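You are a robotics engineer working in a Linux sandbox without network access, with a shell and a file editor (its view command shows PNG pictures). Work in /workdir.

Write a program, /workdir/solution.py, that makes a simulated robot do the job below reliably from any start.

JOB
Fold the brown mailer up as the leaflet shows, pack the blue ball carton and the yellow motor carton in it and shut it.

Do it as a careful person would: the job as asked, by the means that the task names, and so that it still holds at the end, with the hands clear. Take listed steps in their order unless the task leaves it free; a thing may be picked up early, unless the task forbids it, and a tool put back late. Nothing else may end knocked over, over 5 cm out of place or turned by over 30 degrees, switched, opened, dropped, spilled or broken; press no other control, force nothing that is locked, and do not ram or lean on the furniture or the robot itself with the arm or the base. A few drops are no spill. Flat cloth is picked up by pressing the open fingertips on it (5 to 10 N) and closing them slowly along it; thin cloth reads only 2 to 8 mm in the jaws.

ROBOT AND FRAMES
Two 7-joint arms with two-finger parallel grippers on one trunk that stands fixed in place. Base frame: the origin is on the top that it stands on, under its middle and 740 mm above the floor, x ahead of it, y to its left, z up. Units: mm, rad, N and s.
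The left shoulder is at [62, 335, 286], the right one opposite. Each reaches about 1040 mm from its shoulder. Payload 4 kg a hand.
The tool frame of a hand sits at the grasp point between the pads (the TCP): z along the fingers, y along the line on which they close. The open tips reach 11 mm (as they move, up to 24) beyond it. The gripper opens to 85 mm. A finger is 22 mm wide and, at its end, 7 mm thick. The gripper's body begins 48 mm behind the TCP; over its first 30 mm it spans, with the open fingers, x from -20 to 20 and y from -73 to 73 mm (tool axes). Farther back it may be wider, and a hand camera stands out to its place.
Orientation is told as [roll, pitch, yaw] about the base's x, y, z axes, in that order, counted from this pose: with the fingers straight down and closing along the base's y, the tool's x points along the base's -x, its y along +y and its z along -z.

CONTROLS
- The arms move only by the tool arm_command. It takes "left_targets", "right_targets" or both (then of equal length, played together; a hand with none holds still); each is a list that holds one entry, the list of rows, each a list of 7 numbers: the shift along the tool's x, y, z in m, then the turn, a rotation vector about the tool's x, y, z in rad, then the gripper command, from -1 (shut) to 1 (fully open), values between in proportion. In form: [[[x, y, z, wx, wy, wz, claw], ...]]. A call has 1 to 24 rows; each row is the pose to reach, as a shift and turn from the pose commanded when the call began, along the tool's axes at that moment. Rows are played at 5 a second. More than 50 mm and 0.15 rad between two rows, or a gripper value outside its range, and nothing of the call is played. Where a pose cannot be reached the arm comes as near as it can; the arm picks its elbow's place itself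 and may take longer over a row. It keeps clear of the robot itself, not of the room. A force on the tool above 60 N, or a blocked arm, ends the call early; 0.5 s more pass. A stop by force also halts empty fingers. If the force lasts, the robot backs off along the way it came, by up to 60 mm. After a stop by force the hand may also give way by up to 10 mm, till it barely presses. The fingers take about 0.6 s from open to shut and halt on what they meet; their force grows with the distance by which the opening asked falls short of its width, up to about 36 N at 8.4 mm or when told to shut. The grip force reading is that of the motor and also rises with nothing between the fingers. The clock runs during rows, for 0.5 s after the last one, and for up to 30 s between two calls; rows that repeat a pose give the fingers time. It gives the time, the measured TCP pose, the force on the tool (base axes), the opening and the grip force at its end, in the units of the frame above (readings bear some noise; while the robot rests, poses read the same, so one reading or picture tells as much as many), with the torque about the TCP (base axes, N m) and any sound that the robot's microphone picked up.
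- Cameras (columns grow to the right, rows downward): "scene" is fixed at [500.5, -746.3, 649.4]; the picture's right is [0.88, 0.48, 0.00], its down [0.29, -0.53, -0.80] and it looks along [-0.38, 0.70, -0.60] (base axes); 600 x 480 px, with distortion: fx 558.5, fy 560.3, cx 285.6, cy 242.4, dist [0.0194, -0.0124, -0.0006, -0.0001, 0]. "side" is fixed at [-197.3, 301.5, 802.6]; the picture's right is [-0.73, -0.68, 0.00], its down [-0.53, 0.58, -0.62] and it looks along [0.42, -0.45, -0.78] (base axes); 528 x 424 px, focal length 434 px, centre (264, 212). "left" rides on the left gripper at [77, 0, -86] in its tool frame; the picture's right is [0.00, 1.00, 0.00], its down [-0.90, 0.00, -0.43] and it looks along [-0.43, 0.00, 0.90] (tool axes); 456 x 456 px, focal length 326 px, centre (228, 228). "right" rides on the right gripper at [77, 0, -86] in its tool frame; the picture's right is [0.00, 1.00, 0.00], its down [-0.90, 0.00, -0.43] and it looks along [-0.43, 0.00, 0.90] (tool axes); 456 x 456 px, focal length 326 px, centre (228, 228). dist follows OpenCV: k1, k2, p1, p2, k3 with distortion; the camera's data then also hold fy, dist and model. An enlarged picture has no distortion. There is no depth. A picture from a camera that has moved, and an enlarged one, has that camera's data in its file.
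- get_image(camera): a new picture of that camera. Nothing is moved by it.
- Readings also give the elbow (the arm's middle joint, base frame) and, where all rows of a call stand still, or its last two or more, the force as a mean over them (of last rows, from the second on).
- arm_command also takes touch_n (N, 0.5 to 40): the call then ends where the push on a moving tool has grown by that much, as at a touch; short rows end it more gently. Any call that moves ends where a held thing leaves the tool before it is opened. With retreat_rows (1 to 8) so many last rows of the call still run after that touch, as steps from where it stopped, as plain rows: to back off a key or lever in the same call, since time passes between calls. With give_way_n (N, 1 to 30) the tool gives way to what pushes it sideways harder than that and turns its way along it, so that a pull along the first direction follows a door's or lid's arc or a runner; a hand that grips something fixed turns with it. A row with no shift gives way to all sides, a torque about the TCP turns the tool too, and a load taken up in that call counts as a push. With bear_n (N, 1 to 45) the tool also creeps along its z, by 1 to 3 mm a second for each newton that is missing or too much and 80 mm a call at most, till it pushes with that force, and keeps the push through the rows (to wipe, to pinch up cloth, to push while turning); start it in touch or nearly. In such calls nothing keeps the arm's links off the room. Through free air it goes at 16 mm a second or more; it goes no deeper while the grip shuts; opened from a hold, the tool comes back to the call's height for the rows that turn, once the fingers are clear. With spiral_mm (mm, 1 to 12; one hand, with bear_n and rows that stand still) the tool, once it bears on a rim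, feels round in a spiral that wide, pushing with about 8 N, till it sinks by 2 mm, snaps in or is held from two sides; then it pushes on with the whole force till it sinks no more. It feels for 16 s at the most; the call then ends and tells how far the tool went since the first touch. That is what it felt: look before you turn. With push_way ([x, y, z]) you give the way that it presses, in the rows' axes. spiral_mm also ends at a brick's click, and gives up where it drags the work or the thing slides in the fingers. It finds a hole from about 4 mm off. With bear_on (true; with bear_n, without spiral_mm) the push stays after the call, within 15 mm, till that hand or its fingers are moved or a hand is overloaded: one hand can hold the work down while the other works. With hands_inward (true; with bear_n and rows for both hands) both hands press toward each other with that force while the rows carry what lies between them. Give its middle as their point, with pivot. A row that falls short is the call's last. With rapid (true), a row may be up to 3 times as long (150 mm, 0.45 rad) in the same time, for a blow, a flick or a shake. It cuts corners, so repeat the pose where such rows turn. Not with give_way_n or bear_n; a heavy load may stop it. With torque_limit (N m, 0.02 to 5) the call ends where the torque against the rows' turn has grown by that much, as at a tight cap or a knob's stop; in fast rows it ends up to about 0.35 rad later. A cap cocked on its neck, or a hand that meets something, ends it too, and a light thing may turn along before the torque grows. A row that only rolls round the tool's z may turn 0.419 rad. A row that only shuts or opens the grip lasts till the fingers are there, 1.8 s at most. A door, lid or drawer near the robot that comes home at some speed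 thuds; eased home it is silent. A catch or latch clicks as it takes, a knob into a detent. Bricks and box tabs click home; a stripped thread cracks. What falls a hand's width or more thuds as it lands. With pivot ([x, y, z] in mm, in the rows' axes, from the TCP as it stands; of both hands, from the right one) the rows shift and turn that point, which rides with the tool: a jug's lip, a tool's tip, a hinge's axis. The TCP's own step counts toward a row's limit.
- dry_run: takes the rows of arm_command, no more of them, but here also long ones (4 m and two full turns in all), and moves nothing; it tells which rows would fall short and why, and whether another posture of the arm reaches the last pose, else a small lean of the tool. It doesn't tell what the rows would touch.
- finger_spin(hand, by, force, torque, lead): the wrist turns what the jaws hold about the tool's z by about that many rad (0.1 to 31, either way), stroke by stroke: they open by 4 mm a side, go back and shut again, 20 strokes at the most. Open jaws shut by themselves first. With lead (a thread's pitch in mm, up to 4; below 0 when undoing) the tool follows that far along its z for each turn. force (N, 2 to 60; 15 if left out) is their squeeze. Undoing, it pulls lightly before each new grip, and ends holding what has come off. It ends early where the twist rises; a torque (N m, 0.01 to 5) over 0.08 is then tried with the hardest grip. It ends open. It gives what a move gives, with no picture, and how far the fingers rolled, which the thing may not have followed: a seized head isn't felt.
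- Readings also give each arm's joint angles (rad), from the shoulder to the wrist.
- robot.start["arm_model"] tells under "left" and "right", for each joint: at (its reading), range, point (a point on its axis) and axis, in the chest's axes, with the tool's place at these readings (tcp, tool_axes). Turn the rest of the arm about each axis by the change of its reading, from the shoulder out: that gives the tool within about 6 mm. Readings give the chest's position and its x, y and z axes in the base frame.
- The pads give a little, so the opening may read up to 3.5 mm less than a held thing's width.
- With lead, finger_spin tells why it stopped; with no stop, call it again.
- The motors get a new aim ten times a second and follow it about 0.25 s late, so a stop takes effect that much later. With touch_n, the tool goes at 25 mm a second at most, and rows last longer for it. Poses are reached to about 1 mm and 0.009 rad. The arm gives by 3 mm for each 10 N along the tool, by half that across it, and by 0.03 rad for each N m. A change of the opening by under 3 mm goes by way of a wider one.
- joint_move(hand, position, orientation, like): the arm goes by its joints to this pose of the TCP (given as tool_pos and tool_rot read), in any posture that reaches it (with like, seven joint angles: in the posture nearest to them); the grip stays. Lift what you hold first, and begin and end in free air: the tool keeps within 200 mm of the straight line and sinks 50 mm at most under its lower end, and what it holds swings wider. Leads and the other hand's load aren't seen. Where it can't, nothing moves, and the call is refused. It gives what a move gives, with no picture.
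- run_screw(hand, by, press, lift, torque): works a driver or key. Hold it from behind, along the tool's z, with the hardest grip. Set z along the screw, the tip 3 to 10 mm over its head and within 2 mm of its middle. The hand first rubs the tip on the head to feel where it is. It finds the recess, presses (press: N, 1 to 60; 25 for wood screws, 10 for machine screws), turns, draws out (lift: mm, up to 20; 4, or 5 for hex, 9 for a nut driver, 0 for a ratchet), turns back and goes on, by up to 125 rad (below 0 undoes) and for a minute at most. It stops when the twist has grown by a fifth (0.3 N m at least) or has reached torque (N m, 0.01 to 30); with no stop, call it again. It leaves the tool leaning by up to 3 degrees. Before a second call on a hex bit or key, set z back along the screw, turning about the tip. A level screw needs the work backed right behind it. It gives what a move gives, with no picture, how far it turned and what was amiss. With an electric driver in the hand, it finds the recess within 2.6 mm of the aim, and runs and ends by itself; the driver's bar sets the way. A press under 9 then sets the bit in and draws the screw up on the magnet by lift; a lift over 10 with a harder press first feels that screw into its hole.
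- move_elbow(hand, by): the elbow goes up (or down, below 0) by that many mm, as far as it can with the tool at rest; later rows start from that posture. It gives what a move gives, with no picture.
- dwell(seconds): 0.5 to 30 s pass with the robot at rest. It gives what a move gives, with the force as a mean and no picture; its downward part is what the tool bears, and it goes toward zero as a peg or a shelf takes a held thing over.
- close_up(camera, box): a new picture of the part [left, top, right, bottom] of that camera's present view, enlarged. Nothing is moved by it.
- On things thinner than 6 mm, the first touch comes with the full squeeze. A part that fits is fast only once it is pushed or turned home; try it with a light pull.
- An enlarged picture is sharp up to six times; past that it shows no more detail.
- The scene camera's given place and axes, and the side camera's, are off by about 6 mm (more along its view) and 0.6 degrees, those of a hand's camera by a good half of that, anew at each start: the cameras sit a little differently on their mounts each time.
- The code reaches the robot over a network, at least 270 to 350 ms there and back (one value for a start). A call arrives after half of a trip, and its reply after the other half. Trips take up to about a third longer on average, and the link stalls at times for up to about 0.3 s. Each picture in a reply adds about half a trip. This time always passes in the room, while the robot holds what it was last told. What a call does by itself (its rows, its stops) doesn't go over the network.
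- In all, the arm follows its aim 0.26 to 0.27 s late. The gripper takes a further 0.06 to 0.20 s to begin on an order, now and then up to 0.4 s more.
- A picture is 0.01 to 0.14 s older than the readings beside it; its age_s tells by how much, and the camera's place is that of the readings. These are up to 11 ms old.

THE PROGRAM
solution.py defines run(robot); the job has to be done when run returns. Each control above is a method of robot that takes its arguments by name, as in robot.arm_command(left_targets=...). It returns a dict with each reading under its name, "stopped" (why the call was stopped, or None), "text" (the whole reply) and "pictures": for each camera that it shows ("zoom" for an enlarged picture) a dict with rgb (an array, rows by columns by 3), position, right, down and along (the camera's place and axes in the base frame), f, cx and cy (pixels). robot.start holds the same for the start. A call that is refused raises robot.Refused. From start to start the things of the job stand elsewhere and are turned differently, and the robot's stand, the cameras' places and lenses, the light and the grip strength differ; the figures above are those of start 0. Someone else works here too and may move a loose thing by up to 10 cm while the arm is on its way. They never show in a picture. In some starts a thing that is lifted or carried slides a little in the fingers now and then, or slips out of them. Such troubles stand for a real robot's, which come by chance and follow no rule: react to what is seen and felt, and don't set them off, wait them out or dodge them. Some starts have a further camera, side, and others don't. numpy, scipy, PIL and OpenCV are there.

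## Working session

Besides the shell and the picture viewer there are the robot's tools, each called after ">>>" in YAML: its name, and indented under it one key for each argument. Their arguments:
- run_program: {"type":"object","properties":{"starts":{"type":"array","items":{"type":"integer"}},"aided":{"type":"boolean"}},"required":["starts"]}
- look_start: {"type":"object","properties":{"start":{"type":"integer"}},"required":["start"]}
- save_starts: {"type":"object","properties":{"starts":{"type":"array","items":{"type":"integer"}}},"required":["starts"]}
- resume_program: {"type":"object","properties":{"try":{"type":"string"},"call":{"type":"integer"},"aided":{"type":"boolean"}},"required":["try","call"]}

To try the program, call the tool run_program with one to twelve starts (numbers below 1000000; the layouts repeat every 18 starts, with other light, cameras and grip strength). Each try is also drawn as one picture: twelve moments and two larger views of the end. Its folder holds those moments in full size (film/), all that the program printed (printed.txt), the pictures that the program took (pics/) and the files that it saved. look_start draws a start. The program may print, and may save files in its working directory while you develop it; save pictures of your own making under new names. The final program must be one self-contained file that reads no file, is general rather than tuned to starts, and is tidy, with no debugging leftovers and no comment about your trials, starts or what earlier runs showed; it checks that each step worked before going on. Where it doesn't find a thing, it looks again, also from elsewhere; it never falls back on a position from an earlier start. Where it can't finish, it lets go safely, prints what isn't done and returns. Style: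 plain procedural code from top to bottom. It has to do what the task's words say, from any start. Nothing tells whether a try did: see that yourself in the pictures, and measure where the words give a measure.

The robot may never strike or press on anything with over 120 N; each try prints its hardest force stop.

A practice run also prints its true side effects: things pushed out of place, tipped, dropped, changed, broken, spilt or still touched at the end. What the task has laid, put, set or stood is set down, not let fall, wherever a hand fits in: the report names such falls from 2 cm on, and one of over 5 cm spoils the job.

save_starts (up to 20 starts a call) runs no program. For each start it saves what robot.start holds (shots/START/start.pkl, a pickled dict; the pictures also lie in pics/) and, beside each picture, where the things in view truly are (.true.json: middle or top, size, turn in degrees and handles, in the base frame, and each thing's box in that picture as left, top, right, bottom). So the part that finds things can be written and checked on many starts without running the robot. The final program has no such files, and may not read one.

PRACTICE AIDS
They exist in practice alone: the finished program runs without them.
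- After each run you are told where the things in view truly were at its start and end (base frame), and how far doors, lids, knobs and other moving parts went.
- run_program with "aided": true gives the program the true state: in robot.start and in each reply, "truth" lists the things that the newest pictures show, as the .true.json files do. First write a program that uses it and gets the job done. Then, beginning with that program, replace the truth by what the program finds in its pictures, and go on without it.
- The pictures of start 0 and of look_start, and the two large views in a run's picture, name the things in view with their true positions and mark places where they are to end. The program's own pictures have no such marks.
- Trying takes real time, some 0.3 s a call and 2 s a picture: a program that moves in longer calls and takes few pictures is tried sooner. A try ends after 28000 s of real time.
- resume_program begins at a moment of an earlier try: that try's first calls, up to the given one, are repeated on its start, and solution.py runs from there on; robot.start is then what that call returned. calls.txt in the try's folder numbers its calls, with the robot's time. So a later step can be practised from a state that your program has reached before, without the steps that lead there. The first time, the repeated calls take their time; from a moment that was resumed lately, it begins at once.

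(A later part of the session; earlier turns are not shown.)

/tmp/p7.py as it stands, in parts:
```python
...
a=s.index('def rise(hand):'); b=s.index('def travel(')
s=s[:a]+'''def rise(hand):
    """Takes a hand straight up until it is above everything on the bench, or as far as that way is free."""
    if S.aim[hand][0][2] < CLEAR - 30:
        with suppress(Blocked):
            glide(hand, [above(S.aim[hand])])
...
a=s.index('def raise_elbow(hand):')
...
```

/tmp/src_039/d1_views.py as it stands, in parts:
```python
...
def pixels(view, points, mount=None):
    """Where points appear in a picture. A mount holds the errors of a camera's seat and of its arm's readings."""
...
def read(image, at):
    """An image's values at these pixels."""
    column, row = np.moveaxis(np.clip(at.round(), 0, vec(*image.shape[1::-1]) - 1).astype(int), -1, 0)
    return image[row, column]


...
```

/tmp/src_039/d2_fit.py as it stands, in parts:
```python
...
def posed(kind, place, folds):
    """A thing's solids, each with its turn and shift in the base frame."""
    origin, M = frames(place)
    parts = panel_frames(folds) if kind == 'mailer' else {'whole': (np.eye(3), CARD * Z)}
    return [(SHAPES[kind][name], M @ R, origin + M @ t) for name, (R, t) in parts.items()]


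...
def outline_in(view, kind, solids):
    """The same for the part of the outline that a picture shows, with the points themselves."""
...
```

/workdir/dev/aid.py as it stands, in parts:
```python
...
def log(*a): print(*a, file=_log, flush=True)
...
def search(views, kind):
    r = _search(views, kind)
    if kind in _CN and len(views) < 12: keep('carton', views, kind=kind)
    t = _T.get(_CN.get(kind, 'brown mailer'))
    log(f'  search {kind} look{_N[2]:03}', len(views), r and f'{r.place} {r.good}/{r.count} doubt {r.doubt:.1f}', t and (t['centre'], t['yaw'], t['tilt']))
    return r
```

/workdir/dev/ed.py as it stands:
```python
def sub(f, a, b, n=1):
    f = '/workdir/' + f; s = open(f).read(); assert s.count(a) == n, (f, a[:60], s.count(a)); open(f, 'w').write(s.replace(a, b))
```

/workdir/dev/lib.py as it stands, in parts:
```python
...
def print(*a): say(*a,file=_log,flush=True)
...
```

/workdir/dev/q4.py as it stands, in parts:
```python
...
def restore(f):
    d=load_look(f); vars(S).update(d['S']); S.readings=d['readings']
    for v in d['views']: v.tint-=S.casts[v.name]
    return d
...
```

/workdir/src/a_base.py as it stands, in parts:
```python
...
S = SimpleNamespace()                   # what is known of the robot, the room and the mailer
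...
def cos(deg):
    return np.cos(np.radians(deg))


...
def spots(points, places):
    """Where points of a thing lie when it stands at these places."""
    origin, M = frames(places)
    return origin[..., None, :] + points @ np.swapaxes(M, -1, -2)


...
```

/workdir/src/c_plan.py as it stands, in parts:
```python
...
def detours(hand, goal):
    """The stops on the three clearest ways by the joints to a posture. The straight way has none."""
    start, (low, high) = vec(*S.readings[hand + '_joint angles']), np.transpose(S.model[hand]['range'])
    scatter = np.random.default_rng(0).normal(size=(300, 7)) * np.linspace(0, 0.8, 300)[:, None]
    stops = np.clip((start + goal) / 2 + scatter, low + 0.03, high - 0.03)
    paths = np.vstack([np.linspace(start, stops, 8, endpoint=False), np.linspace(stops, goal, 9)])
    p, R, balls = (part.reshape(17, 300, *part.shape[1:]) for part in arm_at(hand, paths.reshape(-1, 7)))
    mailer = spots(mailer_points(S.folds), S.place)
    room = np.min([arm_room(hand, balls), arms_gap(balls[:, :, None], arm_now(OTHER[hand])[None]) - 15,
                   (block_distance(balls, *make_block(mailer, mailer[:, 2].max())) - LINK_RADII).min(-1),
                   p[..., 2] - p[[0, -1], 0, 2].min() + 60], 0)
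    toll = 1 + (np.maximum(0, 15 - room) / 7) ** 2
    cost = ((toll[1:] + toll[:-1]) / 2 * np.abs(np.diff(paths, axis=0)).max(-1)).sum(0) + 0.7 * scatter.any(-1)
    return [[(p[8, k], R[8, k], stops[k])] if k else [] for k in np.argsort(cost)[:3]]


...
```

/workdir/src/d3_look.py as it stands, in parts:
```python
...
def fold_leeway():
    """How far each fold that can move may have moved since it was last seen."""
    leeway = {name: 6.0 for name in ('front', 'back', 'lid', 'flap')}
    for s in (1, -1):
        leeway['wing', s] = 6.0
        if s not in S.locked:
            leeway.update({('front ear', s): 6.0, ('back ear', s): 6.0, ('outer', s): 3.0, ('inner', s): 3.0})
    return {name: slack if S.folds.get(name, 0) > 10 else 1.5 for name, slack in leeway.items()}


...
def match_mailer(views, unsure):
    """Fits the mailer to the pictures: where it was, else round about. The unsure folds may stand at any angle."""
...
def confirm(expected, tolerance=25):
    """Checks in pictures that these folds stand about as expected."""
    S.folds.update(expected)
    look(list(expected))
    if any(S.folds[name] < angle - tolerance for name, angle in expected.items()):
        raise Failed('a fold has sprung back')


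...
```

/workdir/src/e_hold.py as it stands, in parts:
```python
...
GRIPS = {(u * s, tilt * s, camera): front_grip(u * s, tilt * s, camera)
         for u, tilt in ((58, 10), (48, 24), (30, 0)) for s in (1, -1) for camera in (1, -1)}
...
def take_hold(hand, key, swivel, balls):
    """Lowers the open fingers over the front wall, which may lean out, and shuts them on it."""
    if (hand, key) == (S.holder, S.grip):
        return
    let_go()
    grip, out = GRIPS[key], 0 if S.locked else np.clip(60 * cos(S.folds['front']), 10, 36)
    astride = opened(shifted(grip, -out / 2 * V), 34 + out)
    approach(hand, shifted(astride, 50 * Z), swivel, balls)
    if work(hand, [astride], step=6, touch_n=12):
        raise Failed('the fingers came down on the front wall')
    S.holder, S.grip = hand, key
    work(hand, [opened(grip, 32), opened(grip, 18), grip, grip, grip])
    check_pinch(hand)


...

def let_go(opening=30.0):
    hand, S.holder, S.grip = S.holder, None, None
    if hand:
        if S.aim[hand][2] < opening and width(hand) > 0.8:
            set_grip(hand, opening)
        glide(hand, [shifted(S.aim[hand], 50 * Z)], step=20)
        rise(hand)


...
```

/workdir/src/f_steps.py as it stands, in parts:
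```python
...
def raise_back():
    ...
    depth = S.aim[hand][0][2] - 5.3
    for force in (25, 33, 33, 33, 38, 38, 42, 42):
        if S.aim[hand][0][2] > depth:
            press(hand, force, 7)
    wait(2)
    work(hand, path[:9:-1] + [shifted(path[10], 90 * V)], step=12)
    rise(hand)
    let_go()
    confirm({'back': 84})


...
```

```bash
cd /workdir && for r in runs/039_*; do echo $r; grep -h "^  look" $r/log.txt | sed -E 's/^  look([0-9]+) .* ([0-9]+\/[0-9]+) doubt ([0-9.]+) [0-9.]+s/\1 \2 d\3/' | awk '{ if ($0 ~ /front|back/) print }' | cut -c1-150 | head -14; done 2>/dev/null | head -120
```

```text
runs/039_start22
005 233/243 d1.2 [ 0.7 -0.4  0.2] {'front': '84/90'}
008 214/271 d1.0 [-0.7  0.8  0.4] {'front': '72/90', '+be': '-0/-25', '-be': '-1/-25'}
runs/039_start24
008 336/399 d0.5 [ 0.4  0.4 -0.5] {'front': '94/71', '+be': '-0/-25', '-be': '1/-25'}
009 272/346 d0.5 [ 0.4  0.6 -0.4] {'front': '96/71', '+be': '-0/-25', '-be': '1/-25'}
010 156/241 d1.0 [ 0.1  1.1 -0.2] {'back': '93/84', '+be': '-0/-25', '-be': '1/-25'}
011 137/243 d1.4 [-0.5  0.8 -0.3] {'back': '92/79', '+be': '-0/-23'}
012 269/300 d0.8 [-1.   1.2 -0. ] {'front': '109/90', '+be': '-0/-23'}
013 299/413 d0.7 [ 1.6  5.8 -2.1] {'front': '107/82', '+be': '-0/-23'}
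014 179/208 d0.7 [ 0.5  0.4 -0.1] {'front': '108/90', '+be': '0/-23'}
015 212/229 d0.7 [-1.   1.3 -0.2] {'front': '108/90'}
016 249/267 d1.1 [-0.3  0.8 -0.1] {'front': '104/90'}
017 217/227 d0.9 [-0.3  0.5 -0.4] {'front': '104/90', '+t': '85/94', '+i': '95/86'}
runs/039_start25
005 342/350 d0.4 [-0.3  1.   0.1] {'front': '81/90'}
runs/039_start27
008 297/420 d0.5 [-0.4  0.3  0.5] {'front': '103/70', '+be': '0/-26', '-be': '-0/-26'}
009 180/325 d0.9 [-0.  -0.5  0.1] {'front': '104/70', '+be': '0/-26', '-be': '-0/-26'}
runs/039_start28
006 452/499 d0.5 [ 0.5 -0.9  0.6] {'front': '103/81', '+be': '-0/-11', '-be': '-0/-11'}
007 412/473 d0.6 [ 0.6 -1.2  0.5] {'front': '103/81', '+be': '-0/-11', '-be': '-0/-11'}
runs/039_start29
runs/039_start30
008 337/391 d0.5 [ 0.7 -0.7  0.1] {'front': '101/79', '+be': '-1/-18', '-be': '-1/-18'}
009 293/360 d0.6 [ 1.1 -0.4  0.3] {'front': '101/79', '+be': '-1/-18', '-be': '-1/-18'}
runs/039_start31
runs/039_start32
009 223/336 d1.1 [-1.   0.2 -0.1] {'back': '86/76', '+be': '-0/-15'}
runs/039_start33
runs/039_start35
007 227/236 d0.8 [0.8 0.8 0.2] {'front': '82/90'}
010 160/263 d1.7 [ 1.1 -0.7 -0.1] {'front': '65/90', '+be': '-0/-37', '-be': '0/-37'}
011 265/392 d0.6 [ 1.3 -0.6 -0.2] {'front': '65/90', '+be': '0/-37', '-be': '0/-37'}
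```

```bash
cd /workdir && cat dev/vl.py; cat > /tmp/q20.py <<'EOF'
exec(open('/workdir/dev/q4.py').read())
d=restore('runs/039_start27/look008.pkl'); print({k:round(v) for k,v in S.folds.items() if abs(v)>2}, d['unsure'])
r=match_mailer(d['views'],d['unsure']); print({k:round(v) for k,v in r.folds.items() if abs(v)>2}, r.good,r.count)
ims=[]
for v in d['views']:
    im=v.rgb.copy(); im=cv2.resize(im,None,fx=2,fy=2)
    for f,c in ((r.folds,(255,0,0)),(d['true_folds'],(0,255,0))):
        _,_,pts=outline_in(v,'mailer',posed('mailer',r.place,f))
        for q in pixels(v,pts): cv2.circle(im,(int(q[0]*2+1),int(q[1]*2+1)),1,c,-1)
    c=(pixels(v,spots(np.array([[0,0,40.]]),r.place))[0]*2).astype(int); im=np.pad(im,((300,300),(300,300),(0,0))); ims.append(im[c[1]:c[1]+600,c[0]:c[0]+600])
cv2.imwrite('/tmp/a.png',np.hstack(ims)[:,:,::-1])
EOF
python3 /tmp/q20.py
```

```text
import pickle, cv2, numpy as np, glob, os, sys, time
from types import SimpleNamespace
sys.path.insert(0, '/workdir/dev')
np.set_printoptions(suppress=True, precision=1, linewidth=200)
def tinted(v):
    light = np.log(cv2.GaussianBlur(v.rgb.astype(np.float32), (0, 0), 0.7) + 4); v.tint = light[..., :2] - light[..., 1:]; return v
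def load_look(f):
    d = pickle.load(open(f, 'rb')); d['views'] = [tinted(SimpleNamespace(**{**v, 'rgb': cv2.imdecode(v['rgb'], 1)})) for v in d['views']]; return d
def sheet(ims, k=300, n=5, out='/tmp/a.png'):
    cells = []
    for im in ims:
        if im.ndim == 2: im = cv2.cvtColor(im, cv2.COLOR_GRAY2RGB)
        s = k / max(im.shape[:2]); im = cv2.resize(im, None, fx=s, fy=s, interpolation=cv2.INTER_AREA); c = np.zeros((k, k, 3), np.uint8); c[:im.shape[0], :im.shape[1]] = im[:k, :k]; cells.append(c)
    while len(cells) % n: cells.append(cells[0] * 0)
    cv2.imwrite(out, np.vstack([np.hstack(cells[i:i + n]) for i in range(0, len(cells), n)])[:, :, ::-1])
exec(''.join(open(f).read() for f in sorted(glob.glob('/workdir/src/*.py'))))
def fresh():
    S.mounts = {n: np.zeros(8) for n in ('left', 'right', 'scene', 'side')}; S.casts = {n: np.zeros(2, np.float32) for n in S.mounts}; S.folds = {}; S.holder = None; S.locked = []
def from_start(n):
    import util
    st = util.load(n); fresh(); S.readings = st; S.aim = {h: (0, 0, 85.) for h in HANDS}; S.aim = {h: measured(h) for h in HANDS}
    views = [view_of(k, p) for k, p in st['pictures'].items()]
    for v in views: balance([v])
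    return views, util.truth(n)
def tplace(t): return vec(*t['centre'][:2], t['yaw'])
def overlay(view, kind, place, folds, reach=4):
    im = view.rgb.copy(); sol = posed(kind, place, folds)
    for p in pixels(view, outline_in(view, kind, sol)[2]): cv2.circle(im, tuple(p.round().astype(int).tolist()), 1, (255, 0, 0), -1)
    for p in find_edges(view, kind, sol, reach)[1]: cv2.circle(im, tuple(p.round().astype(int).tolist()), 1, (0, 255, 0), -1)
    return im
{'front': 90, 'back': 84} ['back']
{'front': 103, 'back': 92} 297 420
```

View /tmp/a.png

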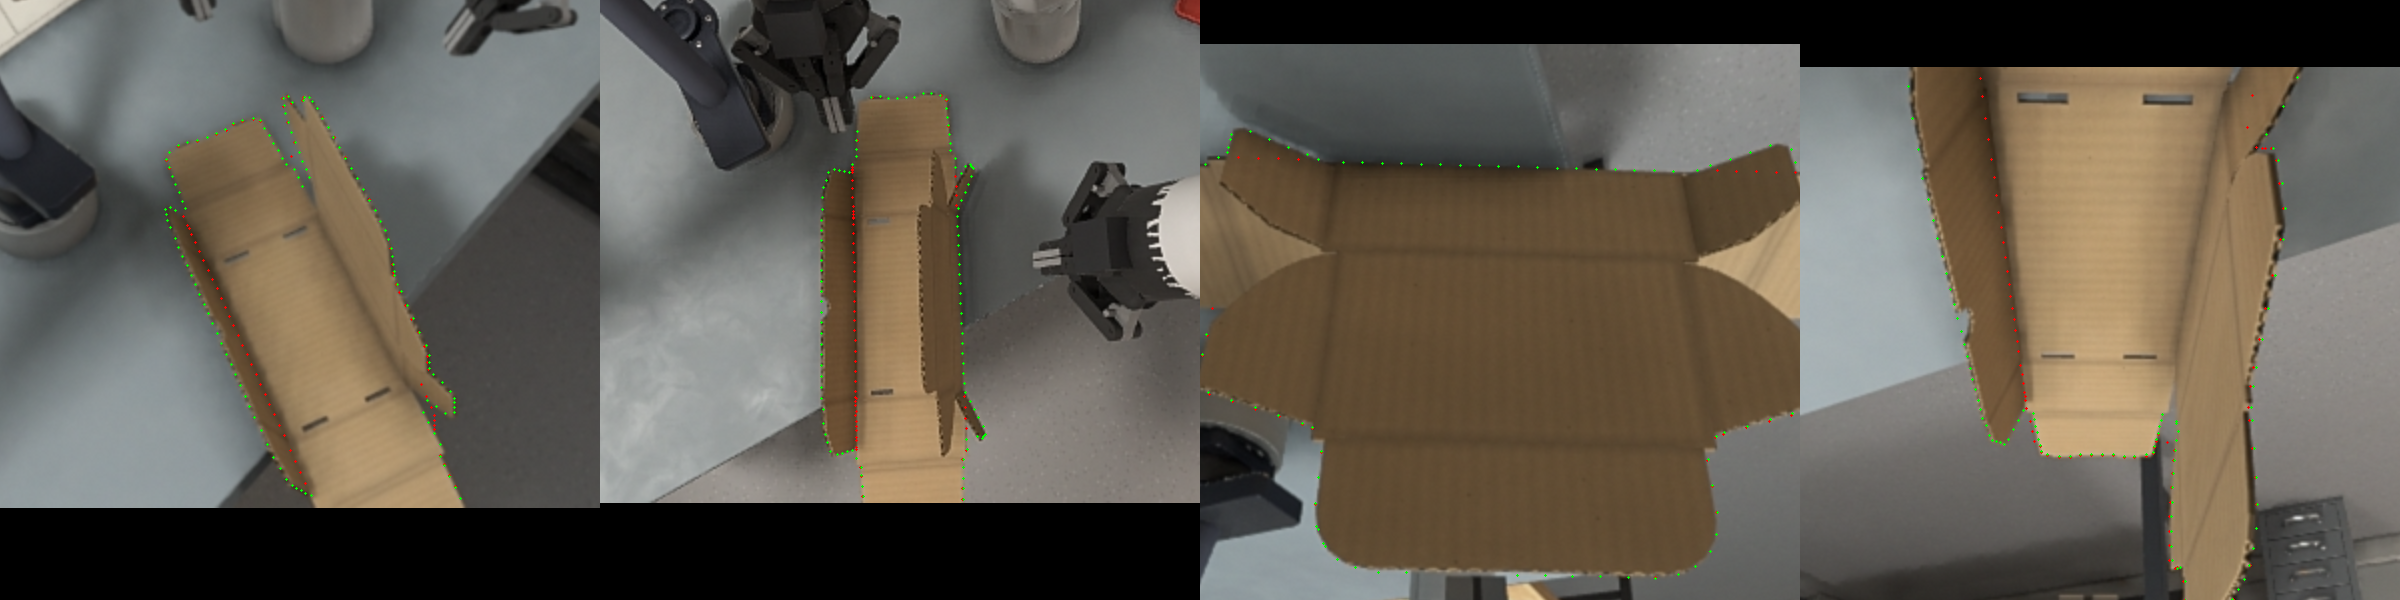

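```bash
cd /workdir && cat > /tmp/e1.py <<'EOF'
import sys; sys.path.insert(0,'/workdir/dev')
from ed import sub
sub('src/e_hold.py', "grip, out = GRIPS[key], 0 if S.locked else np.clip(60 * cos(S.folds['front']), 10, 36)", "grip, out = GRIPS[key], 0 if S.locked else 30")
sub('src/e_hold.py', "    S.holder, S.grip = hand, key\n", "    S.holder, S.grip, S.folds['front'] = hand, key, 90\n")
sub('src/e_hold.py', """def let_go(opening=30.0):
    hand, S.holder""", """def let_go(opening=30.0):
    if S.grip and not S.locked:
        S.folds['front'] = 78
    hand, S.holder""")
sub('src/f_steps.py', "    confirm({'back': 84})", "    S.folds.update({('back ear', 1): -18, ('back ear', -1): -18})\n    confirm({'back': 84, 'front': 72})")
sub('src/d3_look.py', "if S.folds.get(name, 0) > 10 else 1.5", "if abs(S.folds.get(name, 0)) > 5 else 1.5")
sub('src/c_plan.py', "    stops = np.clip((start + goal) / 2 + scatter, low + 0.03, high - 0.03)\n", "    stops = np.clip((start + goal) / 2 + scatter, low + 0.03, high - 0.03)\n    stops[:, 1] = np.clip(stops[:, 1], -1.2, 1.2)\n")
EOF
cat dev/ed.py; python3 /tmp/e1.py; cat > /tmp/q21.py <<'EOF'
import re,glob,numpy as np
for f in sorted(glob.glob('/workdir/runs/03[5679]_*/log.txt')):
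    last=None; out=[]; cart={}
    for l in open(f):
        m=re.search(r'^#(\d+) \S+ (\S+) (\S+).* @(-?\d+),(-?\d+),(-?\d+)',l)
        if m:
            p=np.array(list(map(int,m.groups()[3:])))
            if last is not None and np.hypot(*(p-last)[:2])>12 and 'slide' not in m[3] and 'drag' not in m[3] and 'raise_back' not in m[3]: out.append(f'#{m[1]} {m[3]} {last}->{p}')
            last=p
        m=re.search(r'search (blue|yellow).*\(\[(.*?), (.*?), (.*?)\], (.*?), (.*?)\)',l)
        if m:
            p=np.array([float(m[2]),float(m[3])])
            if m[1] in cart and np.hypot(*(p-cart[m[1]]))>5: out.append(f'{m[1]} {np.hypot(*(p-cart[m[1]])):.0f}')
            cart[m[1]]=p
    print(f.split('/')[-2],out)
EOF
python3 /tmp/q21.py | cut -c1-300
```

```text
def sub(f, a, b, n=1):
    f = '/workdir/' + f; s = open(f).read(); assert s.count(a) == n, (f, a[:60], s.count(a)); open(f, 'w').write(s.replace(a, b))
035_start0 ['#238 look>go_and_see>swing_to [ 274 -169  151]->[ 221 -236  112]', '#243 look>go_and_see>swing_to [ 223 -242  107]->[ 274 -230  157]', '#246 back_off>back_off>set_grip [ 274 -230  157]->[ 296 -226  158]']
035_start1 []
035_start2 []
035_start4 ['#141 enter>approach>swing_to [207 -59  74]->[203 -47  75]']
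035_start6 []
035_start9 []
036_start0 []
036_start1 ['blue 272', 'yellow 290']
036_start16 []
036_start2 []
036_start4 []
036_start6 []
036_start8 ['blue 537', 'yellow 448']
036_start9 []
037_start0 ['blue 6', '#277 pack>move_carton>carry [ 300 -324   75]->[ 301 -436   84]', 'blue 617', 'yellow 6', 'yellow 640']
037_start16 ['blue 458', 'yellow 416']
037_start2 ['blue 505', 'yellow 430']
037_start3 ['blue 306', 'yellow 347']
037_start4 []
037_start5 ['blue 329', 'yellow 274']
037_start6 ['blue 248']
037_start9 ['blue 708', 'yellow 588']
039_start22 ['blue 404', 'yellow 405']
039_start24 ['blue 310', 'yellow 402']
039_start25 ['blue 447', 'yellow 394']
039_start27 ['blue 319', 'yellow 200']
039_start28 []
039_start29 ['blue 277', 'yellow 309']
039_start30 []
039_start31 []
039_start32 ['blue 283', 'yellow 351']
039_start33 []
039_start35 ['blue 338', 'yellow 353']
```

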